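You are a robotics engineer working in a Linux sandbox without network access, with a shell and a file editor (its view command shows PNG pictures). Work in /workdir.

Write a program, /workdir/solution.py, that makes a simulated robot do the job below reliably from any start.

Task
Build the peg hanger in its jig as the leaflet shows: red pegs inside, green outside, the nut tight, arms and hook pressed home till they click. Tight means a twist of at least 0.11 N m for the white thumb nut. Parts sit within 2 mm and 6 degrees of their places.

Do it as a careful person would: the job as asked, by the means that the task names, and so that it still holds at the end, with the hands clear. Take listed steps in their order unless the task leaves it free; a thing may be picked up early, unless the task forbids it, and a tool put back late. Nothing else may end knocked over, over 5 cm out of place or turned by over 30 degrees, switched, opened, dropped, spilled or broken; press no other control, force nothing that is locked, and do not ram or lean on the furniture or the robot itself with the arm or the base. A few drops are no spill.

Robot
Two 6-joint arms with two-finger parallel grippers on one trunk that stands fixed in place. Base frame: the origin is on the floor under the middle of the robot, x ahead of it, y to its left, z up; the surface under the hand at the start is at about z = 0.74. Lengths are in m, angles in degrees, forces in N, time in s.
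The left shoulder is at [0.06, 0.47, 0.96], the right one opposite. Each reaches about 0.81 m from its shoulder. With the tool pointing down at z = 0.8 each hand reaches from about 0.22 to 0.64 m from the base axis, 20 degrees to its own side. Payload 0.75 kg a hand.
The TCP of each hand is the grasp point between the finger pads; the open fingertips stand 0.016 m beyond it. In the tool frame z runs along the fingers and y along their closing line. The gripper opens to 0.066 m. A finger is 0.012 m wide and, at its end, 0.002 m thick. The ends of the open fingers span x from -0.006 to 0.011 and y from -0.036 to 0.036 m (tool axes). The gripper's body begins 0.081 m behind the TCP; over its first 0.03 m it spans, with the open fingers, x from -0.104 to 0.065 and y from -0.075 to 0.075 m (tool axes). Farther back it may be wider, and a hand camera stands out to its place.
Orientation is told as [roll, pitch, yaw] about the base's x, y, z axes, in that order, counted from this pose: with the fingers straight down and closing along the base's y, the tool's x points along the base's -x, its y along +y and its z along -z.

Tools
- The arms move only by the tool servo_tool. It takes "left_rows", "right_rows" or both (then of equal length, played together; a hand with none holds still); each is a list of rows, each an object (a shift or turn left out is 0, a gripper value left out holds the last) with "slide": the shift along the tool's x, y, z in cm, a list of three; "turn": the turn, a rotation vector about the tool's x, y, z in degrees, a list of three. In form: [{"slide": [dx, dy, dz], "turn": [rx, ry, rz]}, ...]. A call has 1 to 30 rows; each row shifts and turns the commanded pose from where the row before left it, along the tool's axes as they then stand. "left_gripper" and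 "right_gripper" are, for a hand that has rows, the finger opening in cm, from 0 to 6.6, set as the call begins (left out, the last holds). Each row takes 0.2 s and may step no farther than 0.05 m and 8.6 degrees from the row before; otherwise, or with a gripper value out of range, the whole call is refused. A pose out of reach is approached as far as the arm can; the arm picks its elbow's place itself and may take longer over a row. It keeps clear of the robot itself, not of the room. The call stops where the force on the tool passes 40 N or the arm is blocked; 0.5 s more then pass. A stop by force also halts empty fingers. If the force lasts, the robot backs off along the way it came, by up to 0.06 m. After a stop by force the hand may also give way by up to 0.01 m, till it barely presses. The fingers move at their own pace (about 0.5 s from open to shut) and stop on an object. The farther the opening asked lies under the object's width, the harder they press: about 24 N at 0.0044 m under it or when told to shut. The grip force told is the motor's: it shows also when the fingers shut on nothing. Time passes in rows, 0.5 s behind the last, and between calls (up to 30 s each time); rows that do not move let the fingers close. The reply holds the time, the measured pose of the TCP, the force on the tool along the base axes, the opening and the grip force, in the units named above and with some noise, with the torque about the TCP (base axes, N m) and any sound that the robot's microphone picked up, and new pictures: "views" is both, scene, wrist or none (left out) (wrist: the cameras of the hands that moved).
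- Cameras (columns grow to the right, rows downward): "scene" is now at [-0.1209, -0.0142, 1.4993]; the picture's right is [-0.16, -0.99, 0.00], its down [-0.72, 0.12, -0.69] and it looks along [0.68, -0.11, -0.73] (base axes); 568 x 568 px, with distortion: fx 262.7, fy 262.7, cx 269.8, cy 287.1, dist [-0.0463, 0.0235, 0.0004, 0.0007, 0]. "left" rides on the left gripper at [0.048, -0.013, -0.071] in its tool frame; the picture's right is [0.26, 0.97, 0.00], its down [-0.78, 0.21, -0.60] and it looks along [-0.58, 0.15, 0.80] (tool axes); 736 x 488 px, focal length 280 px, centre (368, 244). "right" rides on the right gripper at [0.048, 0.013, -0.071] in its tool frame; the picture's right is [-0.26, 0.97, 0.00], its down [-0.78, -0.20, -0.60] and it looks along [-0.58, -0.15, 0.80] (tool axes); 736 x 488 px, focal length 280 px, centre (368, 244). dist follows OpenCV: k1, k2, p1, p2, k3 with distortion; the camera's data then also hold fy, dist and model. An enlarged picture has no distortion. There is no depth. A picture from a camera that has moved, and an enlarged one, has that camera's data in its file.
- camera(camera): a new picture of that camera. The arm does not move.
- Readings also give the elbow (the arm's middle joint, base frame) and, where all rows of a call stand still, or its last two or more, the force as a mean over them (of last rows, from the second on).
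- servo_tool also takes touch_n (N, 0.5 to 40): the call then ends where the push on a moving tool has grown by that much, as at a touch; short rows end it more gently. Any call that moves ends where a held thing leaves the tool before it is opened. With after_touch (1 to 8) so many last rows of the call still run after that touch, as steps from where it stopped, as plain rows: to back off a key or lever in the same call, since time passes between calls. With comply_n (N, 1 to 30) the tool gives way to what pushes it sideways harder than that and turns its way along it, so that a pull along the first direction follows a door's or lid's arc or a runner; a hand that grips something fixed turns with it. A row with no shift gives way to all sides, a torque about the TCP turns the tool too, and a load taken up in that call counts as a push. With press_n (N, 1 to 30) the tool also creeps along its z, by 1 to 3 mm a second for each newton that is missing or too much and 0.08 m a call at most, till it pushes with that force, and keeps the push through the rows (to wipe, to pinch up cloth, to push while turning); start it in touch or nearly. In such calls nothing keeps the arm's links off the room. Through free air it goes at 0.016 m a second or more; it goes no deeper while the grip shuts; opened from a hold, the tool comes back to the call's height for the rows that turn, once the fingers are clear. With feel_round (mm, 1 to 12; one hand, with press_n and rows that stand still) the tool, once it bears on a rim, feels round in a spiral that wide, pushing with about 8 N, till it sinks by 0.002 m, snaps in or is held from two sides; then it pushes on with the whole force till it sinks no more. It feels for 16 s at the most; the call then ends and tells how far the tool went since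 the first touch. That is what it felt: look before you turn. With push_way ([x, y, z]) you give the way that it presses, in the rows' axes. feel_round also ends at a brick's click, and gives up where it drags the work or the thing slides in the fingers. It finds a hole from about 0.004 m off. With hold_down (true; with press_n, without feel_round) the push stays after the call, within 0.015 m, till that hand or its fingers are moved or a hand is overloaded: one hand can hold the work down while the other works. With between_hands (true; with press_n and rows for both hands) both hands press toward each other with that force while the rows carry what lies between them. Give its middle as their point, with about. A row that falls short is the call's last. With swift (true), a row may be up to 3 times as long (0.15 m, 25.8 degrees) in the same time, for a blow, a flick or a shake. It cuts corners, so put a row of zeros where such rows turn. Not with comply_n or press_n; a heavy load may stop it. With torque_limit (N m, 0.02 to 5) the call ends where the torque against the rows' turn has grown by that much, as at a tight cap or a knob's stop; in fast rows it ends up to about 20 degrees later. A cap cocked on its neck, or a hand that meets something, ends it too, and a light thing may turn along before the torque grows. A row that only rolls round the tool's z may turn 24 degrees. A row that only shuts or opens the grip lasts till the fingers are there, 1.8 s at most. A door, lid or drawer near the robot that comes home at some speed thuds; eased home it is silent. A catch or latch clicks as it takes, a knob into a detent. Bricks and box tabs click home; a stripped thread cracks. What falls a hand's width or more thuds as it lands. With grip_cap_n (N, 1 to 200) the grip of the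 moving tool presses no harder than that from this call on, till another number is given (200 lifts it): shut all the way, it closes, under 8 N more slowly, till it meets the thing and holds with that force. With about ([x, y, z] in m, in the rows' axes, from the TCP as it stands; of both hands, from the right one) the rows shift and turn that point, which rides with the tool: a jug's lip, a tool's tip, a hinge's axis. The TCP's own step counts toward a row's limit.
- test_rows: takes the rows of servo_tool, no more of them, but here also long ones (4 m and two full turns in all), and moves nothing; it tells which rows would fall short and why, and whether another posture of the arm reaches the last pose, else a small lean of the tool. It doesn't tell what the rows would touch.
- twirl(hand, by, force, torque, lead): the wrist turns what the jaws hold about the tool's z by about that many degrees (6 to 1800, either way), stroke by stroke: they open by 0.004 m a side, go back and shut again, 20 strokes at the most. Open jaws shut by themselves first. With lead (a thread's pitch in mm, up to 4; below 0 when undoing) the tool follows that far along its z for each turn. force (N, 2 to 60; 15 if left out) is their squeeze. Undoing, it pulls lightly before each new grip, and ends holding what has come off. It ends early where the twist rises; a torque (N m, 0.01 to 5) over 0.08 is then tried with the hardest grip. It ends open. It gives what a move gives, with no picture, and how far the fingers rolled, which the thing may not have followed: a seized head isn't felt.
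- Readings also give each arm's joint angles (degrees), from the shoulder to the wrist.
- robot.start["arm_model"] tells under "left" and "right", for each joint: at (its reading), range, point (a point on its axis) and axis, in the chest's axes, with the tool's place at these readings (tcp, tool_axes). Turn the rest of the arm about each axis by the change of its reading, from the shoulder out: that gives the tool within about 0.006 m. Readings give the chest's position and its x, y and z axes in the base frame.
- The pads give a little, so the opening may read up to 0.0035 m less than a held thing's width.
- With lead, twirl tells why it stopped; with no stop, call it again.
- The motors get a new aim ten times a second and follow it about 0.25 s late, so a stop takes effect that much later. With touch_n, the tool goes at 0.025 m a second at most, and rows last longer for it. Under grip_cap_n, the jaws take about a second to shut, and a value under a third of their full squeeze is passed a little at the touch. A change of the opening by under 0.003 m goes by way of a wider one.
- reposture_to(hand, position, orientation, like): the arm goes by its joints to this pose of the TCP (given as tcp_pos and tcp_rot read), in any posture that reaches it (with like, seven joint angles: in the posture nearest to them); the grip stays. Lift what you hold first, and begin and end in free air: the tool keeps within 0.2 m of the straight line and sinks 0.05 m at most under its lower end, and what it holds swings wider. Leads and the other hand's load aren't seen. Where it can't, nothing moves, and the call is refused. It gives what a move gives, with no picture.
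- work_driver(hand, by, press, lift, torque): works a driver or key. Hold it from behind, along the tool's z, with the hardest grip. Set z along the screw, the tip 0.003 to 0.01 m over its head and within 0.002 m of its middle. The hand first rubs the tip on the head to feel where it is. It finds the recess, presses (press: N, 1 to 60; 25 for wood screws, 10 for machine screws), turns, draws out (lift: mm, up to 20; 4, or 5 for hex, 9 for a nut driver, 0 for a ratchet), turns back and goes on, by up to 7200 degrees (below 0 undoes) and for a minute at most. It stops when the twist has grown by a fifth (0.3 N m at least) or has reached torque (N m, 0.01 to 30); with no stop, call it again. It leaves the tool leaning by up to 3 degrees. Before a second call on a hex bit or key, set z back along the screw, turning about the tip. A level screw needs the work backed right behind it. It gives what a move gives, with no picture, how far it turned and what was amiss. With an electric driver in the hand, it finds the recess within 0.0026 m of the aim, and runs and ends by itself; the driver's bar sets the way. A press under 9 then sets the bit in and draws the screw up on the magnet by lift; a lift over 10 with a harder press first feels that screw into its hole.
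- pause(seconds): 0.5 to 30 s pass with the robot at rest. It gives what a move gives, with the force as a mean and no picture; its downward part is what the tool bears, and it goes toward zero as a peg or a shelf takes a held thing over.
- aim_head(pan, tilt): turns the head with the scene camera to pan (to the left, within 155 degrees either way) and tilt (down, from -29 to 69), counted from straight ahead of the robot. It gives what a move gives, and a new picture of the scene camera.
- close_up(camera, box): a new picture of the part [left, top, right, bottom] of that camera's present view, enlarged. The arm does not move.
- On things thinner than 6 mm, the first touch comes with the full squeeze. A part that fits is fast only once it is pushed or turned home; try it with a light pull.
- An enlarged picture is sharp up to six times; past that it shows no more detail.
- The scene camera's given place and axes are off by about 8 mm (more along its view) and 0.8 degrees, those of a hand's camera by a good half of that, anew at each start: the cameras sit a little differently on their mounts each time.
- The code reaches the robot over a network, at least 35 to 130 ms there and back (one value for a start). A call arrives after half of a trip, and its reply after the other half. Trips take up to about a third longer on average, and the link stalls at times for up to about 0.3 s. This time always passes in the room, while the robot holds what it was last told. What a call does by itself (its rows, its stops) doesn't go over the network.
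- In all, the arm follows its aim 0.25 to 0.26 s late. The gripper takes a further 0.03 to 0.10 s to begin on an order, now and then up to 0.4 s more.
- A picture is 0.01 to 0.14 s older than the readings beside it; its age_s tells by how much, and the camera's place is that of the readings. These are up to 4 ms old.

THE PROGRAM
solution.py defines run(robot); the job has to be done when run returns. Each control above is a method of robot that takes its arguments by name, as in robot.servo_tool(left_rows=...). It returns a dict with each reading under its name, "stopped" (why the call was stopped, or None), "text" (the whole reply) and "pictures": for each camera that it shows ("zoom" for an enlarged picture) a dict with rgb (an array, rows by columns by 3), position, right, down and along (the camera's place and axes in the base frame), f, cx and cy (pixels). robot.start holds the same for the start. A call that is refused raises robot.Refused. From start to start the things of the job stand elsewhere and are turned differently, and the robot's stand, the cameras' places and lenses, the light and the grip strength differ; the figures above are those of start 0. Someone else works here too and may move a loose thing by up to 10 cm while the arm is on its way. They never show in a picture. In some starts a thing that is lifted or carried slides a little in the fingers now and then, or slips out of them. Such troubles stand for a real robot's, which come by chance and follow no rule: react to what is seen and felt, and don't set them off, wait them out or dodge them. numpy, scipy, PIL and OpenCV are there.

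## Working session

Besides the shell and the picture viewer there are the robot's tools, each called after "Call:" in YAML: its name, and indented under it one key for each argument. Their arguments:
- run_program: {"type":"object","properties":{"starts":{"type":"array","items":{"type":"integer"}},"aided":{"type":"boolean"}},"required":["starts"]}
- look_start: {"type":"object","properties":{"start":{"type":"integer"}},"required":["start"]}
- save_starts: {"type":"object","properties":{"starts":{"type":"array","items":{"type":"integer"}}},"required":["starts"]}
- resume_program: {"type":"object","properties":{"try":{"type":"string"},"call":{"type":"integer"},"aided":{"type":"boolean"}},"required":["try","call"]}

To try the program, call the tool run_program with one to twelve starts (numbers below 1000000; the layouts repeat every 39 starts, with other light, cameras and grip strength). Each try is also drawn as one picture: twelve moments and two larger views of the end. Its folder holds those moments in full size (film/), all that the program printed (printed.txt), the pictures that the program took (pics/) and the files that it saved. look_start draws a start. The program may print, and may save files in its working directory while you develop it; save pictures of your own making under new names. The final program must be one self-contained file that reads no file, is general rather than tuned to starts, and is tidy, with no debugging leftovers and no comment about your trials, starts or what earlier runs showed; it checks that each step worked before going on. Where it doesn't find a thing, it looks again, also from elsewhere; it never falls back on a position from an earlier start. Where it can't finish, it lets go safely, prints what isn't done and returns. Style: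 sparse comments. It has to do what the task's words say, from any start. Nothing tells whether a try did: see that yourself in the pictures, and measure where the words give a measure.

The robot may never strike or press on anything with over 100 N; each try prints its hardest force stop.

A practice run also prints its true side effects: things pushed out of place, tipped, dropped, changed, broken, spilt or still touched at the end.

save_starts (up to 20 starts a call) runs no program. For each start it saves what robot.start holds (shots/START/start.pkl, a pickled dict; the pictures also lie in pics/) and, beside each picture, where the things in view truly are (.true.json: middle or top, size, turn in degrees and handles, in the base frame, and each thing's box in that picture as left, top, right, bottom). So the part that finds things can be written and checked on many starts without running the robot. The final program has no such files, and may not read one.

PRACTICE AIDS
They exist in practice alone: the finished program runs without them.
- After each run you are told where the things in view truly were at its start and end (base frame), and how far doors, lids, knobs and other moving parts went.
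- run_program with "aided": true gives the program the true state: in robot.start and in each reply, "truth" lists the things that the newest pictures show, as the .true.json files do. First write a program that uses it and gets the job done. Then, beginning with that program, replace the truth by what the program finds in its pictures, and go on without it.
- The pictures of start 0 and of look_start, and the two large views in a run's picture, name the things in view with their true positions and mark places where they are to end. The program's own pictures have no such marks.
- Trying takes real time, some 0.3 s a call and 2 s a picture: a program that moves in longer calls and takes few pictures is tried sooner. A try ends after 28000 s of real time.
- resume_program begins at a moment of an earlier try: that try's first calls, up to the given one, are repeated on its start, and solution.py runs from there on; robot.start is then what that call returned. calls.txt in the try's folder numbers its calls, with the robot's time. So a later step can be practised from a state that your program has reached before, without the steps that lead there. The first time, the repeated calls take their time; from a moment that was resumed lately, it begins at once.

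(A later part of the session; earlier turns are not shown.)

```bash
cd /workdir/dev; ls -la; wc -l p*.py; cat mk.py; cat e0.py; cat p1_geom.py
```

```text
total 272
drwxr-xr-x 2 agent agent  4096 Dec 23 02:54 .
drwxr-xr-x 8 agent agent  4096 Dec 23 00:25 ..
-rw-r--r-- 1 agent agent   728 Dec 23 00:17 an1.py
-rw-r--r-- 1 agent agent  1955 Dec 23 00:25 an2.py
-rw-r--r-- 1 agent agent  1744 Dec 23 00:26 an3.py
-rw-r--r-- 1 agent agent  1125 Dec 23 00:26 an4.py
-rw-r--r-- 1 agent agent  1565 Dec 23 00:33 an5.py
-rw-r--r-- 1 agent agent  1083 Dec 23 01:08 an6.py
-rw-r--r-- 1 agent agent   635 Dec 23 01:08 an7.py
-rw-r--r-- 1 agent agent  1265 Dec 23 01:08 an8.py
-rw-r--r-- 1 agent agent   715 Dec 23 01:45 an9.py
-rw-r--r-- 1 agent agent  2603 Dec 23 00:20 ba.py
-rw-r--r-- 1 agent agent  1766 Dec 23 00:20 cams.pkl
-rw-r--r-- 1 agent agent  2952 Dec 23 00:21 cams2.pkl
-rw-r--r-- 1 agent agent  1110 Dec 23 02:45 crop.py
-rw-r--r-- 1 agent agent  1204 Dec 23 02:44 cs.py
-rw-r--r-- 1 agent agent   979 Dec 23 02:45 cs2.py
-rw-r--r-- 1 agent agent  7558 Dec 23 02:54 dbg.py
-rw-r--r-- 1 agent agent    27 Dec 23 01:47 e0.py
-rw-r--r-- 1 agent agent  1871 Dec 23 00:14 e1.py
-rw-r--r-- 1 agent agent  1587 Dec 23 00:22 e2.py
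-rw-r--r-- 1 agent agent  1308 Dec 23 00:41 e3.py
-rw-r--r-- 1 agent agent  2257 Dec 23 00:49 e4.py
-rw-r--r-- 1 agent agent  2228 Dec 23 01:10 e5.py
-rw-r--r-- 1 agent agent  2229 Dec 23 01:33 e6.py
-rw-r--r-- 1 agent agent  1628 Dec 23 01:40 e7.py
-rw-r--r-- 1 agent agent   415 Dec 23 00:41 ed.py
-rw-r--r-- 1 agent agent  2948 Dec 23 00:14 exp0.py
-rw-r--r-- 1 agent agent   770 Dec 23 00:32 fcams.pkl
-rw-r--r-- 1 agent agent  2311 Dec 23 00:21 g_board.py
-rw-r--r-- 1 agent agent  3922 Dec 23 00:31 g_finger.py
-rw-r--r-- 1 agent agent  1872 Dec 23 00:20 g_hub.py
-rw-r--r-- 1 agent agent  1210 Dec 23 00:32 g_rack.py
-rw-r--r-- 1 agent agent  1354 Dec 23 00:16 kin.py
-rw-r--r-- 1 agent agent   316 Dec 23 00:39 mk.py
-rw-r--r-- 1 agent agent   695 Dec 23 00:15 mont.py
-rw-r--r-- 1 agent agent  6474 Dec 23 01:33 p1_geom.py
-rw-r--r-- 1 agent agent 10837 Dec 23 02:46 p2_vision.py
-rw-r--r-- 1 agent agent  3845 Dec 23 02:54 p3_things.py
-rw-r--r-- 1 agent agent 10619 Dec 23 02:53 p4_belief.py
-rw-r--r-- 1 agent agent  7287 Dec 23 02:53 p5_hand.py
-rw-r--r-- 1 agent agent 16900 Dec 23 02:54 p6_bench.py
-rw-r--r-- 1 agent agent 22373 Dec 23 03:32 p7_job.py
-rw-r--r-- 1 agent agent  1584 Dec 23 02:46 pegfit.py
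-rw-r--r-- 1 agent agent   930 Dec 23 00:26 plot.py
-rw-r--r-- 1 agent agent  1697 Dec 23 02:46 reg.py
-rw-r--r-- 1 agent agent  2450 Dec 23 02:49 shapefit.py
-rw-r--r-- 1 agent agent  1708 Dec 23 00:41 sim0.py
-rw-r--r-- 1 agent agent   823 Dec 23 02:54 spot0.py
-rw-r--r-- 1 agent agent  1687 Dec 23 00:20 tools.py
-rw-r--r-- 1 agent agent   318 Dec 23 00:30 v1.py
-rw-r--r-- 1 agent agent  1510 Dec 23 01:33 view.py
  191 p1_geom.py
  202 p2_vision.py
   71 p3_things.py
  236 p4_belief.py
  156 p5_hand.py
  314 p6_bench.py
  461 p7_job.py
   24 pegfit.py
   11 plot.py
 1666 total
import sys,glob
src=''.join(open(f).read() for f in sorted(glob.glob('/workdir/dev/p[0-9]_*.py')))
if len(sys.argv)>1: src+=open('/workdir/dev/dbg.py').read()+open('/workdir/dev/%s.py'%sys.argv[1]).read()
open('/workdir/solution.py','w').write(src); compile(src,'solution.py','exec'); print(src.count('\n'),'lines')
def main(j):
    j.build()
from functools import lru_cache

import cv2
import numpy as np
from scipy.linalg import block_diag
from scipy.spatial import ConvexHull
from scipy.spatial.transform import Rotation

MM = 0.001
DEG = np.pi / 180
X, Y, Z = np.eye(3)


# ---------------------------------------------------------------- poses

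def pose(place=(0, 0, 0), turn=None):
    T = np.eye(4)
    T[:3, 3] = place
    if turn is not None:
        T[:3, :3] = turn
    return T


def rot(vector):
    return cv2.Rodrigues(np.asarray(vector, float))[0]


def rotvec(R):
    return Rotation.from_matrix(R[:3, :3]).as_rotvec()


def inv(T):
    return pose(-T[:3, :3].T @ T[:3, 3], T[:3, :3].T)


def carry(T, points):
    return np.asarray(points) @ T[:3, :3].T + T[:3, 3]


def nudge(T, step):
    """T shifted, and turned about its own origin, along its parent's axes."""
    return pose(T[:3, 3] + step[:3], rot(step[3:]) @ T[:3, :3])


def gap(A, B):
    """The step that nudges B onto A."""
    return np.r_[A[:3, 3] - B[:3, 3], rotvec(A[:3, :3] @ B[:3, :3].T)]


def norm(v):
    return np.linalg.norm(v, axis=-1)


def unit(v):
    return v / (norm(v)[..., None] + 1e-12)


def wrap(angle, period=2 * np.pi):
    return (angle + period / 2) % period - period / 2


def heading(v):
    return np.arctan2(v[1], v[0])


def flat(place, yaw=0.0):
    return pose(place, rot(Z * yaw))


def raised(T, height):
    return pose(Z * height) @ T


def between(a, b):
    """The shortest turn that takes direction a to direction b."""
    axis = np.cross(a, b)
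    if norm(axis) < 1e-6:
        axis = 1e-9 * np.cross(a, np.eye(3)[abs(a).argmin()])
    return rot(axis / norm(axis) * np.arctan2(norm(axis), a @ b))


def slant(a, b=Z):
    return np.arccos(np.clip(a @ b, -1, 1))


def lever(p):
    """Maps a step about the point p to the same step about the origin."""
    return np.block([[np.eye(3), np.cross(np.eye(3), p)], [np.zeros((3, 3)), np.eye(3)]])


def spread(shift, turn):
    """The covariance of a step, from its deviations in mm and degrees."""
    return np.diag(np.r_[np.ones(3) * shift * MM, np.ones(3) * turn * DEG] ** 2)


# ---------------------------------------------------------------- meshes (sizes in mm)

def loft(loops, closed=False):
    """A solid through loops of equal length: capped, or joined into a ring."""
    loops = np.asarray(loops, float)
    m, n = loops.shape[:2]
    faces = []
    for i in range(m if closed else m - 1):
        a, b = i * n, (i + 1) % m * n
        for j in range(n):
            k = (j + 1) % n
            faces += [(a + j, a + k, b + k), (a + j, b + k, b + j)]
    if not closed:
        last = (m - 1) * n
        for j in range(1, n - 1):
            faces += [(0, j + 1, j), (last, last + j, last + j + 1)]
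    points, faces = loops.reshape(-1, 3), np.array(faces)
    if np.linalg.det(points[faces]).sum() < 0:
        faces = faces[:, ::-1]
    return points, faces


def lathe(profile, at=(0, 0), closed=False, n=24):
    a = (np.arange(n) + 0.5) * 2 * np.pi / n
    scale = 2 ** 0.5 if n == 4 else 2 / (1 + np.cos(np.pi / n))
    return loft([np.c_[at[0] + scale * r * np.cos(a), at[1] + scale * r * np.sin(a), np.full(n, z)]
                 for r, z in profile], closed)


def stack(*layers):
    """A solid through rectangles (x0, x1, y0, y1, z)."""
    return loft([[(x0, y0, z), (x1, y0, z), (x1, y1, z), (x0, y1, z)] for x0, x1, y0, y1, z in layers])


def box(x0, x1, y0, y1, z0, z1):
    return stack((x0, x1, y0, y1, z0), (x0, x1, y0, y1, z1))


def tube(path, radius, n=16):
    """A round bar along a path of (x, z) points."""
    path = np.array([(x, 0, z) for x, z in path], float)
    side = np.cross(Y, unit(np.gradient(path, axis=0)))
    a = np.arange(n)[:, None] * 2 * np.pi / n
    return loft([p + radius * (np.cos(a) * s + np.sin(a) * Y) for p, s in zip(path, side)])


def spun(solid, degrees):
    return solid[0] @ rot(Z * degrees * DEG).T, solid[1]


class Mesh:
    """Solids with their edges; those under `hiding` only cover what lies behind them."""

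    def __init__(self, *solids, hiding=(), rough=0.15):
        self.rough = rough * MM
        points, faces, edges = [], [], {}
        for i, (p, f) in enumerate([*solids, *hiding]):
            for face in f + sum(map(len, points)):
                if i < len(solids):
                    for a, b in zip(face, np.roll(face, 1)):
                        edges.setdefault((min(a, b), max(a, b)), []).append(len(faces))
                faces.append(face)
            points.append(p * MM)
        self.points, self.faces = np.vstack(points), np.array(faces)
        a, b, c = self.points[self.faces].transpose(1, 0, 2)
        self.normals = unit(np.cross(b - a, c - a) * 1e6)
        self.offsets = (self.normals * a).sum(1)
        self.edges = np.array(list(edges), int).reshape(-1, 2)
        self.beside = np.array(list(edges.values()), int).reshape(-1, 2)
        self.sharp = self.normals[self.beside].prod(1).sum(1) < np.cos(28 * DEG)
        self.middle = (self.points.min(0) + self.points.max(0)) / 2
        self.radius = norm(self.points - self.middle).max()
        self.blocks = []
        for p in points:
            low, high = p.min(0), p.max(0)
            middle, half = (low + high) / 2, (high - low) / 2
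            self.blocks.append((middle, half, half[0] * (norm((p - middle)[:, :2]).max() < 1.1 * half[:2].min())))
        self.skin = self.dotted(0.006)

    def dotted(self, spacing):
        """Points spread over the surface."""
        corners = self.points[self.faces]
        area = norm(np.cross(corners[:, 1] - corners[:, 0], corners[:, 2] - corners[:, 0]))
        corners = np.repeat(corners, np.minimum(np.ceil(2 * area / spacing ** 2), 200).astype(int), 0)
        shares = np.random.default_rng(0).dirichlet([0.5] * 3, len(corners))
        points = np.vstack([self.points, (corners * shares[..., None]).sum(1)])
        return points[np.unique(np.floor(points / spacing), axis=0, return_index=True)[1]]

    def distance(self, points):
        """From each point to the nearest of the boxes and cylinders that hold the solids."""
        middle, half, rounding = map(np.array, zip(*self.blocks))
        out = abs(points[:, None] - middle) - half
        side = out[..., :2] + rounding[:, None]
        side = norm(np.maximum(side, 0)) + np.minimum(side.max(-1), 0) - rounding
        up = out[..., 2]
        return (np.hypot(np.maximum(side, 0), np.maximum(up, 0)) + np.minimum(np.maximum(side, up), 0)).min(1)
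```

```bash
cd /workdir/dev; cat p2_vision.py p3_things.py
```

```text
# ---------------------------------------------------------------- pictures

OTHER, PURPLE, WHITE, RED, GREEN, BLACK, WOOD = range(7)


def ramp(value, low, high):
    return np.clip((value - low) / (high - low), 0, 1)


class Picture:
    def __init__(self, data, wood=None):
        rgb = np.asarray(data['rgb'], np.uint8)
        self.f, self.centre = data['f'], np.array([data['cx'], data['cy']], float)
        if data.get('dist') is not None:
            K = np.array([[self.f, 0, data['cx']], [0, data.get('fy', self.f), data['cy']], [0, 0, 1]])
            straight = K.copy()
            straight[1, 1] = self.f
            rgb = cv2.undistort(rgb, K, np.array(data['dist'], float), None, straight)
        self.size = np.array(rgb.shape[1::-1])
        u, _, v = np.linalg.svd(np.array([data['right'], data['down'], data['along']]).T)
        self.told = pose(data['position'], u @ v)
        self.rgb = cv2.GaussianBlur(rgb.astype(np.float32), (0, 0), 0.8)
        self.wood = self.wood_colour() if wood is None else wood
        self.colours = self.classify()
        self.cache = {}

    def wood_colour(self):
        px = self.rgb[::4, ::4].reshape(-1, 3) + 1
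        r, g, b = px.T
        woody = (r > 60) & (r < 250) & (g > 0.55 * r) & (g < 0.9 * r) & (b < 0.85 * g) & (b > 0.25 * r)
        return np.median(px[woody], 0) if woody.sum() > 200 else np.array([180.0, 125.0, 80.0])

    def classify(self):
        """How much each pixel looks like each colour, judged against the wood in the same light."""
        r, g, b = self.rgb.transpose(2, 0, 1) + 4
        wr, wg, wb = self.wood + 4
        blue, red = np.log(b / g * wg / wb), np.log(r / g * wg / wr)
        light = np.log(np.maximum(np.maximum(r / wr, g / wg), 0.6 * b / wb))
        maps = np.zeros(r.shape + (7,), np.float32)
        tint = red + 0.6 * blue
        maps[..., PURPLE] = ramp(tint, 0.05, 0.25) * ramp(blue - red, 0.05, 0.25) * ramp(blue, 0.35, 0.55)
        maps[..., RED] = ramp(tint, 0.3, 0.55) * ramp(red - blue, -0.15, 0.1)
        maps[..., GREEN] = ramp(-tint, 0.22, 0.45)
        maps[..., BLACK] = ramp(-light, 0.6, 1.1) * (1 - maps.max(-1))
        maps[..., WHITE] = (ramp(blue - red, 0.12, 0.4) * ramp(np.log(b / wb), -1.0, 0.0)
                            * ramp(-blue, -0.6, -0.45) * ramp(red, -0.6, -0.45))
        return maps

    def blurred(self, colour, width):
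        if (colour, width) not in self.cache:
            self.cache[colour, width] = cv2.GaussianBlur(self.colours[..., colour], (0, 0), 0.6 * width)
        return self.cache[colour, width]

    def project(self, points):
        return self.centre + self.f * points[..., :2] / np.maximum(points[..., 2:], 1e-3)

    def rays(self, pixels):
        return np.c_[(pixels - self.centre) / self.f, np.ones(len(pixels))]

    def holds(self, pixels, margin=0):
        return ((pixels >= margin) & (pixels < self.size - margin)).all(-1)

    def sees(self, mesh, T):
        middle = carry(T, mesh.middle)
        low, high = -self.centre / self.f, (self.size - self.centre) / self.f
        walls = unit(np.array([[1, 0, -low[0]], [0, 1, -low[1]], [-1, 0, high[0]], [0, -1, high[1]]]))
        return (walls @ middle > -mesh.radius).all()


def cast(rays, scene):
    """Depth, index in the scene and normal of what each ray meets first."""
    depth, hit, normal = np.full(len(rays), 9.0), np.full(len(rays), -1), np.zeros((len(rays), 3))
    for i, (mesh, T, _) in enumerate(scene):
        near = np.nonzero(norm(np.cross(unit(rays), carry(T, mesh.middle))) < mesh.radius)[0]
        front = mesh.normals @ inv(T)[:3, 3] > mesh.offsets
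        if not len(near) or not front.any():
            continue
        a, b, c = carry(T, mesh.points)[mesh.faces[front]].transpose(1, 0, 2)
        d = rays[near]
        inside = (d @ np.cross(a, b).T <= 0) & (d @ np.cross(b, c).T <= 0) & (d @ np.cross(c, a).T <= 0)
        ray, face = np.nonzero(inside)
        n = (mesh.normals[front] @ T[:3, :3].T)[face]
        z = (n * a[face]).sum(1) / np.minimum((n * d[ray]).sum(1), -1e-9)
        order = np.argsort(-z)
        order = order[(z[order] > 0) & (z[order] < depth[near[ray[order]]])]
        k = near[ray[order]]
        depth[k], hit[k], normal[k] = z[order], i, n[order]
    return depth, hit, normal


class Edges:
    """Points on the edges that a scene of (mesh, pose in the camera, colour) should show."""

    def __init__(self, pic, scene, wanted, spacing=6.0):
        rows = []
        for i in wanted:
            mesh, T, _ = scene[i]
            front = (mesh.normals @ inv(T)[:3, 3] > mesh.offsets)[mesh.beside]
            ends = carry(T, mesh.points)[mesh.edges]
            ids = np.nonzero(((front[:, 0] != front[:, 1]) | (mesh.sharp & front[:, 0]))
                             & (ends[:, :, 2].min(1) > 0.008))[0]
            px = pic.project(ends[ids])
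            length = np.minimum(norm(px[:, 1] - px[:, 0]), 900) + 1e-6
            marks = np.arange(spacing / 2, length.sum(), spacing)
            k = np.searchsorted(np.cumsum(length), marks)
            t = 1 - (np.cumsum(length)[k] - marks) / length[k]
            a, b = ends[ids[k]].transpose(1, 0, 2)
            rows.append(np.c_[np.full(len(k), i), ids[k], t, a + t[:, None] * (b - a), unit(px[k, 1] - px[k, 0])])
        rows = np.vstack(rows) if rows else np.zeros((0, 8))
        rows = rows[pic.holds(pic.project(rows[:, 3:6]), 4)]
        px, across = pic.project(rows[:, 3:6]), rows[:, [7, 6]] * [1, -1]
        depth, hit, normal = cast(pic.rays(np.vstack([px, px - 1.5 * across, px + 1.5 * across])), scene)
        depth, hit, normal = depth.reshape(3, -1), hit.reshape(3, -1), normal.reshape(3, -1, 3)
        colours = np.array([c for _, _, c in scene] + [OTHER])[hit[1:]]
        z, own = rows[:, 5], rows[:, 0].astype(int)
        shown = (depth[0] > z - 0.0006) & (hit[1:] == own).any(0)
        shown &= ((hit[1:] == own) | (depth[1:] > z - 0.002)).all(0)
        shown &= ((colours[0] != colours[1]) | ((normal[1] * normal[2]).sum(1) < np.cos(28 * DEG))
                  | (abs(depth[1] - depth[2]) > 0.005))
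        self.item, self.edge, self.along = own[shown], rows[shown, 1].astype(int), rows[shown, 2]
        self.points, self.pixels, self.across = rows[shown, 3:6], px[shown], across[shown]
        self.colours = colours[:, shown]
        self.outline = self.colours[0] != self.colours[1]

    def search(self, pic, reach):
        """Scores how well each place within `reach` pixels across an edge looks like that edge."""
        n = len(self.item)
        self.steps = np.arange(-reach - 1, reach + 2)
        line = self.pixels[:, None] - 0.5 + np.arange(-reach - 4, reach + 5)[:, None] * self.across[:, None]
        side = self.across[:, None, ::-1] * [1.5, -1.5]
        maps = [(line + k * side).astype(np.float32) for k in (0, -1, 1)]
        rgb = sum(cv2.remap(pic.rgb, m, None, cv2.INTER_LINEAR, borderMode=cv2.BORDER_REPLICATE) for m in maps) / 3
        at = np.clip(np.rint(line).astype(int), 0, pic.size - 1)
        first, second = (pic.colours[at[..., 1], at[..., 0], c[:, None]] for c in self.colours)
        contrast = norm(rgb[:, 4:-2] - rgb[:, 2:-4]) / (norm(rgb[:, 3:-3]) + 60)
        tinted = ~np.isin(self.colours, (OTHER, WOOD))
        rise = (tinted[0, :, None] * (first[:, :-6] - first[:, 6:])
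                + tinted[1, :, None] * (second[:, 6:] - second[:, :-6]))
        inside = np.maximum(tinted[0, :, None] * first[:, :-6], tinted[1, :, None] * second[:, 6:])
        match = np.where(self.outline[:, None], 0.12 + np.maximum(ramp(rise, 0.0, 0.6), 0.35 * inside),
                         0.5 * np.minimum(first[:, :-6], first[:, 6:]))
        match[~tinted.any(0)] = 0.5
        mid, before, after = contrast[:, 1:-1], contrast[:, :-2], contrast[:, 2:]
        peak = (mid >= before) & (mid > after)
        self.offsets = self.steps[1:-1] + peak * 0.5 * (before - after) / np.minimum(before - 2 * mid + after, -1e-9)
        self.scores = peak * match[:, 1:-1] * ramp(mid, 0.012, 0.07)
        return n

    def match(self, expected, width):
        """The best-looking edge near each expected offset, and its weight."""
        weights = self.scores / (1 + ((self.offsets - expected[:, None]) / width[:, None]) ** 2)
        k = weights.argmax(1)[:, None]
        return np.take_along_axis(self.offsets, k, 1)[:, 0], np.take_along_axis(self.scores, k, 1)[:, 0]

    def slopes(self, pic):
        """Pixels moved across the edge for each metre that its point moves along the camera's axes."""
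        p, n = self.points, self.across
        return pic.f / p[:, 2:] * np.c_[n, -(n * p[:, :2]).sum(1) / p[:, 2]]


def paint(pic, scene, shrink):
    """A small picture of which item of the scene covers each pixel."""
    labels = np.full(tuple(pic.size[::-1] // shrink), -1, np.int16)
    for i in np.argsort([-norm(carry(T, mesh.middle)) for mesh, T, _ in scene]):
        mesh, T, _ = scene[i]
        corners = carry(T, mesh.points)[mesh.faces[mesh.normals @ inv(T)[:3, 3] > mesh.offsets]]
        corners = corners[corners[:, :, 2].min(1) > 0.004]
        for face in np.rint((pic.project(corners) / shrink - 0.5) * 8).astype(np.int32):
            cv2.fillConvexPoly(labels, face, int(i), shift=3)
    return labels


def likeness(pic, edges, shift, inset):
    """How well an outline, put at each set of pixels in `shift`, parts the colours that it should."""
    total = 0
    for side, sign in enumerate((-1, 1)):
        for colour in set(edges.colours[side, edges.outline]) - {OTHER, WOOD}:
            k = edges.outline & (edges.colours[side] == colour)
            image = pic.blurred(colour, inset)
            for way in (1, -1):
                at = (shift[:, k] + way * sign * inset * edges.across[k] - 0.5).astype(np.float32)
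                total = total + way * cv2.remap(image, at, None, cv2.INTER_LINEAR,
                                                borderMode=cv2.BORDER_REPLICATE).sum(1)
    return total / max(1, edges.outline.sum())


def rough_fit(pic, edges, origin, cov, insets, count=1500):
    """The likeliest step of a thing about its origin, by annealed random search."""
    random = np.random.default_rng(0)
    values, vectors = np.linalg.eigh(cov)
    root = vectors * np.sqrt(np.maximum(values, 0))
    draws = 1.4 * random.normal(size=(count, 6))
    for n, inset in enumerate(insets):
        steps = draws @ root.T
        turns = Rotation.from_rotvec(steps[:, 3:]).as_matrix()
        points = (edges.points - origin) @ turns.transpose(0, 2, 1) + (origin + steps[:, :3])[:, None]
        order = np.argsort(0.006 * (draws ** 2).sum(1) - likeness(pic, edges, pic.project(points), inset))
        best, kept = steps[order[0]], draws[order[:20]]
        draws = np.vstack([kept, np.repeat(kept, 30, 0) + 0.7 * 0.6 ** n * random.normal(size=(600, 6))])
    return best


# ---------------------------------------------------------------- the things

def ring(x):
    return lathe([(11.9, 0), (11.9, 8.8), (8.9, 8.8), (7.75, 7.5), (7.75, 0)], (x, 0), True)


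def around(solid):
    return [spun(solid, angle) for angle in (0, 90, 180, 270)]


def finger(side, width):
    def layer(x0, x1, inner, outer, z):
        return x0, x1, side * (width / 2 + inner), side * (width / 2 + outer), z

    waist = layer(-18, 17.5, 4.55, 22, -30)
    bulge = loft([[(17.8 + 9.8 * np.cos(a), side * (width / 2 + y), -49.6 + 9.8 * np.sin(a))
                   for a in np.arange(12) * np.pi / 6] for y in (6.6, 25.6)])
    return (stack(layer(-1.8, 8.2, 0, 1.65, 16), waist), bulge, stack(waist, layer(-26, 22, 7, 26, -57)),
            stack(layer(-17, 19, 7, 26, -57), layer(-17, 19, 9, 26, -81)))


@lru_cache(maxsize=99)
def fingers(width):
    left, right = finger(1, width), finger(-1, width)
    return Mesh(left[0], right[0], hiding=left[1:] + right[1:])


LOOP = np.linspace(-56, 204, 22) * DEG
SOCKET = lathe([(10.4, -12.5), (10.4, 0), (7.9, 0), (6.7, -1.4), (6.7, -12.5)], (20, 0), True, 4)

HUB = Mesh(lathe([(33, -15.4), (33, -12.5)], n=40), *around(SOCKET), lathe([(5.9, -12.5), (5.9, 45.5), (4.45, 48)]))
JIG = Mesh(box(-120, 120, -120, 120, -91, -74.5), box(-30, 30, -30, 30, -74.5, -16),
           *around(box(94, 102, -11.7, 11.7, -74.5, -0.5)))
BOARD = Mesh(box(-125, 125, -130, 130, -9, 0), box(58.5, 66.5, -120, 120, 0, 11.5),
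             *[lathe([(10.2, 0), (10.2, 4.6), (7.4, 4.6), (7.4, 0)], (-16, y), True, 4) for y in (-90, -30, 30, 90)],
             *[lathe([(5, 0), (5, 8)], (-80, y), n=12) for y in (0, 80)])
RACK = Mesh(box(-100, 100, -120, 120, -75, -67),
            *[box(x - 18, x + 18, *span) for x in (-50, 30)
              for span in ((-110, 110, -6, 0), (-110, -100, -67, -6), (100, 110, -67, -6))])
ARM = Mesh(box(-6.35, 42.2, -6.35, 6.35, 0, 8.8), box(61.8, 94.2, -6.35, 6.35, 0, 8.8), ring(52), ring(104),
           box(-6.35, 6.35, -6.35, 6.35, -12, 0))
DISC = Mesh(lathe([(6.4, 0), (27.7, 0), (27.7, 8.8), (24.7, 11), (6.4, 11)], closed=True, n=40))
NUT = Mesh(lathe([(6.4, 0), (13.4, 0), (13.4, 12.6), (6.4, 12.6)], closed=True), rough=0.3)
PEG = Mesh(lathe([(10.8, 0), (10.8, 9), (8.85, 11.6)]), lathe([(7.05, -10.4), (7.05, 0)]),
           stack((-4, 4, -2.9, 2.9, -58.3), (-4, 4, -5.4, 5.4, -47.6), (-4, 4, -5.7, 5.7, -10.4)))
HOOK = Mesh(lathe([(9.55, 0), (9.55, 19.8), (4.1, 25.1)]), lathe([(3.6, 24.8), (3.6, 33.7)], n=16),
            tube([(0, 32.6), (0, 33.7), (3.5, 40), *zip(21.8 * np.cos(LOOP), 65.4 + 21.8 * np.sin(LOOP))], 3.6))
PALM = Mesh(box(-30, 30, -75, 75, -111, -81), box(22, 65, -24, 24, -92, -60), box(-104, -30, -23, 23, -135, -81),
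            box(-32, 32, -30, 30, -225, -111))
GROUND = Mesh(box(200, 1000, -1000, 1000, -40, 0), box(-300, 215, -700, 700, -40, 92))


class Kind:
    """A sort of part: where it is pinched, how far the fingertips pass that point, and how it can lie."""

    def __init__(self, mesh, pinch, width, depth, weight, downs, sides=()):
        self.mesh, self.pinch, self.width, self.depth = mesh, np.array(pinch) * MM, width, depth * MM
        self.sides, self.tip = sides, Z * mesh.points[:, 2].min()
        planes = ConvexHull(mesh.points).equations
        heights = -planes @ np.r_[np.array(weight) * MM, 1]
        faces = [planes[np.where(planes[:, :3] @ down > 0.9, heights, 1).argmin()] for down in downs]
        self.rests = [pose(-Z * face[3], between(face[:3], -Z)) for face in faces]


ARMS = Kind(ARM, (24, 0, 4.5), 12.6, 6, (44, 0, 3), (-Z, Z, Y, -Y), (Y, Z))
DISCS = Kind(DISC, (0, 0, 5), 56, 3.5, (0, 0, 5), (-Z, Z))
NUTS = Kind(NUT, (0, 0, 7), 28, 4.5, (0, 0, 6), (-Z, X))
PEGS = Kind(PEG, (0, 0, 6), 21.8, 4.5, (0, 0, -12), (X, Y))
HOOKS = Kind(HOOK, (0, 0, 12), 19, 7, (0, 0, 35), (-Z, Y, -Y), (Y, X))
```

```bash
cd /workdir/dev; cat p4_belief.py p5_hand.py
```

```text
# ---------------------------------------------------------------- what is known

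class Belief:
    """One Gaussian over the errors of all frames: joints, cameras and things."""

    def __init__(self):
        self.frames, self.cov = [], np.zeros((0, 0))

    def add(self, frame, cov):
        self.frames.append(frame)
        self.cov = block_diag(self.cov, cov)
        return slice(len(self.cov) - 6, len(self.cov))

    def sway(self, frame):
        G = np.zeros((6, len(self.cov)))
        while frame is not None:
            G[:, frame.slot] = frame.basis()
            frame = frame.parent
        return G

    def relative(self, frame, viewer):
        """The frame as the viewer has it, and how each error would nudge that pose."""
        back = inv(viewer.world)
        axes = block_diag(back[:3, :3], back[:3, :3])
        return back @ frame.world, axes @ lever(-frame.world[:3, 3]) @ (self.sway(frame) - self.sway(viewer))

    def correct(self, step):
        for frame in self.frames:
            frame.correct(step[frame.slot])

    def learn(self, G, information, pull, noise):
        cross = self.cov @ G.T
        gain = cross @ np.linalg.inv(np.eye(len(G)) + information @ (G @ cross + noise))
        self.correct(gain @ pull)
        self.cov -= gain @ information @ cross.T
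        self.cov = (self.cov + self.cov.T) / 2


class Frame:
    def __init__(self, belief, parent, local, cov):
        self.belief, self.parent, self.local = belief, parent, local
        self.slot = belief.add(self, cov)

    @property
    def world(self):
        return self.local if self.parent is None else self.parent.world @ self.local

    @property
    def place(self):
        return self.world[:3, 3]

    def basis(self):
        R = np.eye(3) if self.parent is None else self.parent.world[:3, :3]
        return lever(self.place) @ block_diag(R, R)

    def correct(self, step):
        self.local = nudge(self.local, step)

    def doubt(self, cov, keep=1.0):
        self.belief.cov[self.slot] *= keep
        self.belief.cov[:, self.slot] *= keep
        self.belief.cov[self.slot, self.slot] += cov

    def put(self, parent, local, cov):
        self.parent, self.local = parent, local
        self.doubt(cov, 0.0)


class Body(Frame):
    def __init__(self, name, mesh, colour, parent, local, cov):
        super().__init__(parent.belief, parent, local, cov)
        self.name, self.mesh, self.colour = name, mesh, colour

    @property
    def middle(self):
        return carry(self.world, self.mesh.middle)

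    @property
    def points(self):
        return carry(self.world, self.mesh.skin)

    @property
    def base(self):
        """The lowest of the things that it rides on, short of the table."""
        return self.parent.base if isinstance(self.parent.parent, Body) else self


class Joints(Frame):
    """An arm, whose errors are the offsets of its joint readings."""

    def __init__(self, belief, model, chest):
        used = [i for i, axis in enumerate(model['axis']) if any(axis)]
        self.pivots, axes = np.array(model['point'])[used] + chest, unit(np.array(model['axis'])[used])
        u, _, v = np.linalg.svd(np.array(model['tool_axes']).T)
        self.end = pose(np.array(model['tcp']) + chest, u @ v)
        forearm = self.pivots[4] - self.pivots[3]
        signs = np.sign([axes[0] @ Z, 1, 1, axes[3] @ forearm, 1, axes[5] @ self.end[:3, 2]])
        self.axes, self.at = signs[:, None] * axes, signs * np.array(model['at'])[used] * DEG
        self.limits = np.sort(signs[:, None] * np.array(model['range'])[used] * DEG)
        self.shoulder, self.wrist = self.pivots[1], carry(inv(self.end), self.pivots[4])
        self.links = norm(np.diff(self.pivots[[1, 2, 4]], axis=0))
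        self.zero = np.zeros(6)
        self.zero = self.at - self.guess(self.end)[0]
        self.q, self.offsets = self.at.copy(), np.zeros(6)
        super().__init__(belief, None, self.end, np.diag(np.array([1, 0.5, 0.7, 2, 2, 2]) * DEG) ** 2)

    def forward(self, q):
        """The tool's pose, and its step for each joint's turn."""
        T, axes, pivots = np.eye(4), np.zeros((6, 3)), np.zeros((6, 3))
        for i, (axis, pivot) in enumerate(zip(self.axes, self.pivots)):
            axes[i], pivots[i] = T[:3, :3] @ axis, carry(T, pivot)
            R = rot(axis * (q[i] - self.at[i]))
            T = T @ pose(pivot - R @ pivot, R)
        T = T @ self.end
        return T, np.vstack([np.cross(axes, T[:3, 3] - pivots).T, axes.T])

    def guess(self, T):
        """Near joint angles for one tool pose or many, and the reach that is left."""
        def angle(a, b, axis):
            return np.arctan2((np.cross(a, b) * axis).sum(-1), (a * b).sum(-1))

        out = T[..., :3, 3] + T[..., :3, :3] @ self.wrist - self.shoulder
        length, (upper, lower) = norm(out), self.links
        left = unit(np.cross(Z, out))
        rise = np.arcsin(out[..., 2] / length)
        first = np.arccos(np.clip((length ** 2 + upper ** 2 - lower ** 2) / (2 * length * upper), -1, 1))
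        second = np.arccos(np.clip((length ** 2 + lower ** 2 - upper ** 2) / (2 * length * lower), -1, 1))
        forearm = np.cross(left, Z) * np.cos(rise - second)[..., None] + Z * np.sin(rise - second)[..., None]
        y, z = T[..., :3, 1], T[..., :3, 2]
        hinge = unit(np.cross(forearm, z))
        q = [angle(Y, left, Z), -rise - first, first + second,
             angle(left, hinge, forearm), angle(forearm, z, hinge), angle(hinge, y, z)]
        return np.stack(q, -1) + self.zero, upper + lower - length

    def within_reach(self, T, spare):
        out = carry(T, self.wrist) - self.shoulder
        room = np.sqrt((self.links.sum() - spare) ** 2 - out[2] ** 2) - norm(out[:2])
        return pose(unit(out * [1, 1, 0]) * min(room, 0)) @ T

    def inverse(self, T):
        q = self.guess(T)[0]
        for _ in range(5):
            now, J = self.forward(q)
            q = q + np.linalg.solve(J.T @ J + 1e-6 * np.eye(6), J.T @ gap(T, now))
        return q

    def basis(self):
        return lever(self.place) @ self.jacobian

    def correct(self, step):
        self.offsets = self.offsets + step
        self.local, self.jacobian = self.forward(self.q + self.offsets)


class Sighting:
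    """The edges of a body, or of all that rides on it, fitted to a picture. `slack` is a frame and more doubt for it."""

    def __init__(self, pic, camera, body, bodies, riders=(), slack=None):
        self.pic, self.fit = pic, None
        self.frame, self.slack = slack or (body, spread(0, 0))
        belief, back = body.belief, inv(camera.world)
        self.group = [(b, inv(body.world) @ b.world) for b in riders or [body] if pic.sees(b.mesh, back @ b.world)]
        if not self.group:
            return
        self.T, self.G = belief.relative(body, camera)
        sight = carry(self.T, body.mesh.middle)
        self.noise = spread(0.12, 0.12) + block_diag(np.outer(sight, sight) * 0.003 ** 2, np.zeros((3, 3)))
        self.noise += spread(1, 0.6) * bool(riders)
        errors = belief.cov.copy()
        errors[self.frame.slot, self.frame.slot] += self.slack
        cov = self.G @ errors @ self.G.T + self.noise
        self.share = errors @ self.G.T @ np.linalg.inv(cov)
        self.others = [(b, *belief.relative(b, camera)) for b in bodies
                       if b not in (riders or [body]) and pic.sees(b.mesh, back @ b.world)]
        self.spacing = np.clip(pic.f * self.group[0][0].mesh.radius / norm(sight) / 14, 2.5, 7) * len(self.group) ** 0.5
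        self.fit = self.solve(cov, 0.5 * MM if riders else body.mesh.rough)

    def outline(self, step):
        scene = [(b.mesh, nudge(self.T, step) @ local, b.colour) for b, local in self.group]
        scene += [(b.mesh, nudge(T, G @ self.share @ step), b.colour) for b, T, G in self.others]
        edges = Edges(self.pic, scene, range(len(self.group)), self.spacing)
        slopes, own = edges.slopes(self.pic), np.array([b.colour for b, _ in self.group])[edges.item]
        swell = np.where(edges.colours[0] == own, 1, -1) * edges.outline
        return edges, np.c_[slopes, np.cross(edges.points - self.T[:3, 3] - step[:3], slopes), swell]

    def solve(self, cov, rough):
        """Gives the share of the outline that fits; None if it is out of sight."""
        x, prior = np.zeros(7), np.linalg.inv(block_diag(cov, 0.4 ** 2))
        edges, J = self.outline(x[:6])
        if edges.outline.sum() < 15:
            return None
        vague = np.sqrt(np.mean((J[:, :6] @ cov * J[:, :6]).sum(1)))
        if vague > 2:
            insets = [w for w in (12, 8, 6, 4) if w < vague] + [3, 2.5, 2]
            x[:6] = rough_fit(self.pic, edges, self.T[:3, 3], cov, insets)
        for reach in (7, 4):
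            if x.any():
                edges, J = self.outline(x[:6])
            if edges.outline.sum() < 15:
                return None
            edges.search(self.pic, reach)
            sigma = np.hypot(0.45, rough * self.pic.f / edges.points[:, 2])
            start = np.r_[x[:6], 0]
            for width in np.geomspace(reach, 1.5, 4):
                expected = J @ (x - start)
                offsets, scores = edges.match(expected, width * np.maximum(sigma, 1))
                weights = scores / (1 + ((offsets - expected) / (width * np.maximum(sigma, 1))) ** 2) ** 2
                weights *= min(1, 50 / (weights.sum() + 1e-9)) / sigma ** 2
                information, pull = J.T * weights @ J, J.T * weights @ (offsets + J @ start)
                x = np.linalg.solve(information + prior, pull)
        swell = information[:6, 6] / (information[6, 6] + prior[6, 6])
        self.information = information[:6, :6] - np.outer(swell, information[6, :6])
        self.pull, self.step = pull[:6] - swell * pull[6], x[:6]
        fit = np.mean(((abs(offsets - J @ (x - start)) < 2.5 * sigma) & (scores > 0.25))[edges.outline])
        return fit if x @ prior @ x < 45 else min(fit, 0.49)


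def seen(fit):
    return fit is not None and fit >= 0.5


def track(pic, camera, body, bodies, riders=(), slacks=()):
    """Learns from a sighting. Where it fits poorly, a clearly better one with more slack takes its place."""
    best = Sighting(pic, camera, body, bodies, riders)
    for slack in slacks:
        if best.fit is None or best.fit > 0.8:
            break
        other = Sighting(pic, camera, body, bodies, riders, slack)
        if (other.fit or 0) > max(best.fit + 0.12, 0.62):
            best = other
    if seen(best.fit):
        best.frame.doubt(best.slack)
        body.belief.learn(best.G, best.information, best.pull, best.noise)
    return best.fit


# ---------------------------------------------------------------- the hands

OPEN = 66
SAG = np.array([0, 0.05, 0.02, 0.1, 0.0, 0])
LAG = np.array([0.3, 0.7, 0.45, 0.1, 0.15, 0.45]) * DEG
STIFFNESS = np.array([90, 235, 225, 50, 95, 50])
STILL = {'slide': [0, 0, 0], 'turn': [0, 0, 0]}


class Trouble(Exception):
    """The job cannot go on."""


class Mishap(Exception):
    """A step went wrong and can be tried again."""


def tool_turn(roll, pitch, yaw):
    return Rotation.from_euler('xyz', [roll, pitch, yaw], degrees=True).as_matrix() @ np.diag([-1.0, 1.0, -1.0])


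def rows_between(A, B, pace):
    turn, shift = rotvec(A[:3, :3].T @ B[:3, :3]), B[:3, 3] - A[:3, 3]
    n = int(max(norm(shift) / pace, norm(turn) / (8 * DEG))) + 1
    return [{'slide': (shift @ A[:3, :3] @ rot(turn * i / n) * 100 / n).tolist(), 'turn': (turn / n / DEG).tolist()}
            for i in range(n)]


@lru_cache(maxsize=99)
def gripper_points(width):
    """Points on the gripper, and the room that each should have."""
    points = np.vstack([fingers(width).skin, PALM.dotted(0.014)])
    return points, np.minimum(0.001 + 0.09 * (0.016 - points[:, 2]), 0.01)


class Hand:
    """Moves the true tool, allowing for the offsets, sag and friction of its joints."""

    def __init__(self, name, start, belief, call):
        self.name, self.call = name, call
        self.joints = Joints(belief, start['arm_model'][name], start['chest position'])
        self.tool = Body('fingers', None, BLACK, self.joints, np.eye(4), spread(1, 0.3))
        self.palm = Body('palm', PALM, BLACK, self.tool, np.eye(4), spread(0, 0))
        self.read(start)
        self.mount = inv(self.reading) @ Picture(start['pictures'][name]).told
        self.camera = Frame(belief, self.tool, self.mount, spread(7, 0.5))
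        self.aim = self.joints.q + self.sag(self.joints.q)
        self.held = None

    def read(self, reply):
        self.width = reply[self.name + '_width'] / MM
        self.force = np.array(reply.get(self.name + '_mean force', reply[self.name + '_ft_force']))
        self.tool.mesh = fingers(round(self.width, 1))
        self.sense(pose(reply[self.name + '_tcp_pos'], tool_turn(*reply[self.name + '_tcp_rot'])))

    def sense(self, reading):
        self.reading, q = reading, self.joints.inverse(reading)
        keep = np.exp(-0.003 - norm((q - self.joints.q) * [4, 4, 3, 2, 2, 1]))
        self.tool.correct((keep - 1) * gap(self.tool.local, np.eye(4)))
        self.tool.doubt((1 - keep ** 2) * spread(0.8, 0.25), keep)
        self.joints.q = q
        self.joints.correct(0)

    @property
    def emptied(self):
        return self.width < 0.5 * self.held.kind.width

    def sag(self, q):
        T, J = self.joints.forward(q)
        return SAG * (J[2] + np.cross(J[3:].T, -0.1 * T[:3, 2])[:, 2])

    def angles(self, T):
        """The readings at which the tool is truly at T."""
        return self.joints.inverse(self.joints.within_reach(T @ inv(self.tool.local), 0.002)) - self.joints.offsets

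    def strain(self, T):
        """How awkward tool poses are for the arm; infinite beyond its limits."""
        q, spare = self.joints.guess(T)
        read = q - self.joints.offsets
        margin = np.minimum(read - self.joints.limits[:, 0], self.joints.limits[:, 1] - read) / DEG
        short = np.stack([(0.034 - spare) / 0.009, (7 - margin[..., 1]) / 1.6, (28 - margin[..., 5]) / 7,
                          (abs(q[..., 3]) / DEG - 40) / 12, (30 - q[..., 4] / DEG) / 5], -1)
        lean = np.arccos(np.clip(-T[..., 2, 2], -1, 1)) / (25 * DEG)
        return np.where(short.max(-1) < 3.2, (np.maximum(short, 0) ** 2).sum(-1) + lean ** 2, np.inf)

    def send(self, aims, grip=None, pace=0.04, rest=0, **options):
        rows, T = [], self.joints.forward(self.aim)[0]
        for aim in aims:
            self.aim = np.clip(aim, self.joints.limits[:, 0] + 0.01, self.joints.limits[:, 1] - 0.01)
            self.aim[2] = max(self.aim[2], self.joints.zero[2] + 7 * DEG)
            T, last = self.joints.forward(self.aim)[0], T
            rows += rows_between(last, T, pace)
        rows += [STILL] * rest
        if grip is not None:
            options[self.name + '_gripper'] = float(np.clip(grip, 0, OPEN)) / 10
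        for i in range(0, len(rows), 30):
            reply = self.call('servo_tool', **{self.name + '_rows': rows[i:i + 30]}, **options)
            if reply['stopped'] or 'out of reach' in reply['text']:
                self.aim = self.joints.q + self.sag(self.joints.q)
            if self.held and self.emptied:
                raise Mishap(f'the {self.held.name} slipped out')
            if reply['stopped']:
                break
        return reply

    def move(self, *poses, free=True, **options):
        """Along straight lines through the poses. In free air the outcome also shows where the aim stands."""
        start = self.joints.q
        path = [self.angles(T) for T in poses]
        ways = np.tanh(np.diff([start, *path], axis=0) / (0.5 * DEG))
        reply = self.send([q + self.sag(q) + LAG * way for q, way in zip([start, *path], [ways[0], *ways])], **options)
        if free and abs(self.joints.q - path[-1]).max() > 8 * DEG:
            raise Mishap(f'the {self.name} arm did not follow')
        if free:
            rest = self.joints.q + self.sag(self.joints.q)
            lag = self.aim - rest
            lag += 0.6 * ways[-1] ** 4 * (LAG * ways[-1] - lag)
            self.aim = rest + np.clip(lag, -2 * LAG - 0.3 * DEG, 2 * LAG + 0.3 * DEG)
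        return reply

    def miss(self, goal, point):
        """The step to the goal, about a point that rides with the tool."""
        return gap(goal @ pose(point), self.tool.world @ pose(point))

    def trim(self, step, point):
        """A small step, made mostly by the joints that stick least."""
        J = lever(-carry(self.tool.world, point)) @ self.joints.basis()
        weights = 1 / np.r_[[0.4 * MM] * 3, [1.0 * DEG] * 3] ** 2
        shy = 1 / (np.array([0.2, 0.2, 1.5, 4, 4, 4]) * DEG) ** 2
        turn = np.linalg.solve(J.T * weights @ J + np.diag(shy), J.T * weights @ step)
        return self.send([self.aim + turn * [1.3, 1.3, 1.1, 0.9, 0.8, 1.2]])

    def settle(self, goal, point=np.zeros(3), across=1.0, up=1.5, turn=2.0, tries=7):
        for _ in range(tries):
            step = self.miss(goal, point)
            if norm(step[:2]) < across * MM and abs(step[2]) < up * MM and norm(step[3:]) < turn * DEG:
                return True
            if norm(step[:3]) > 6 * MM or norm(step[3:]) > 3 * DEG:
                self.move(goal)
            else:
                self.trim(step, point)
        return False

    def push(self, *poses, force, pace=0.004, rest=2, **options):
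        """Aims so far beyond the poses that the soft joints press the fingertips down with that force."""
        aims = []
        for q in map(self.angles, poses):
            T, J = self.joints.forward(q + self.joints.offsets)
            torques = -force * (lever(-0.012 * T[:3, 2]) @ J)[2]
            aims.append(q + self.sag(q) + torques / STIFFNESS + LAG * np.tanh(torques / 1.5))
        return self.send(aims, pace=pace, rest=rest, **options)

    def grip(self, width, rest=2, **options):
        return self.send([], grip=width, rest=rest, **options)
```

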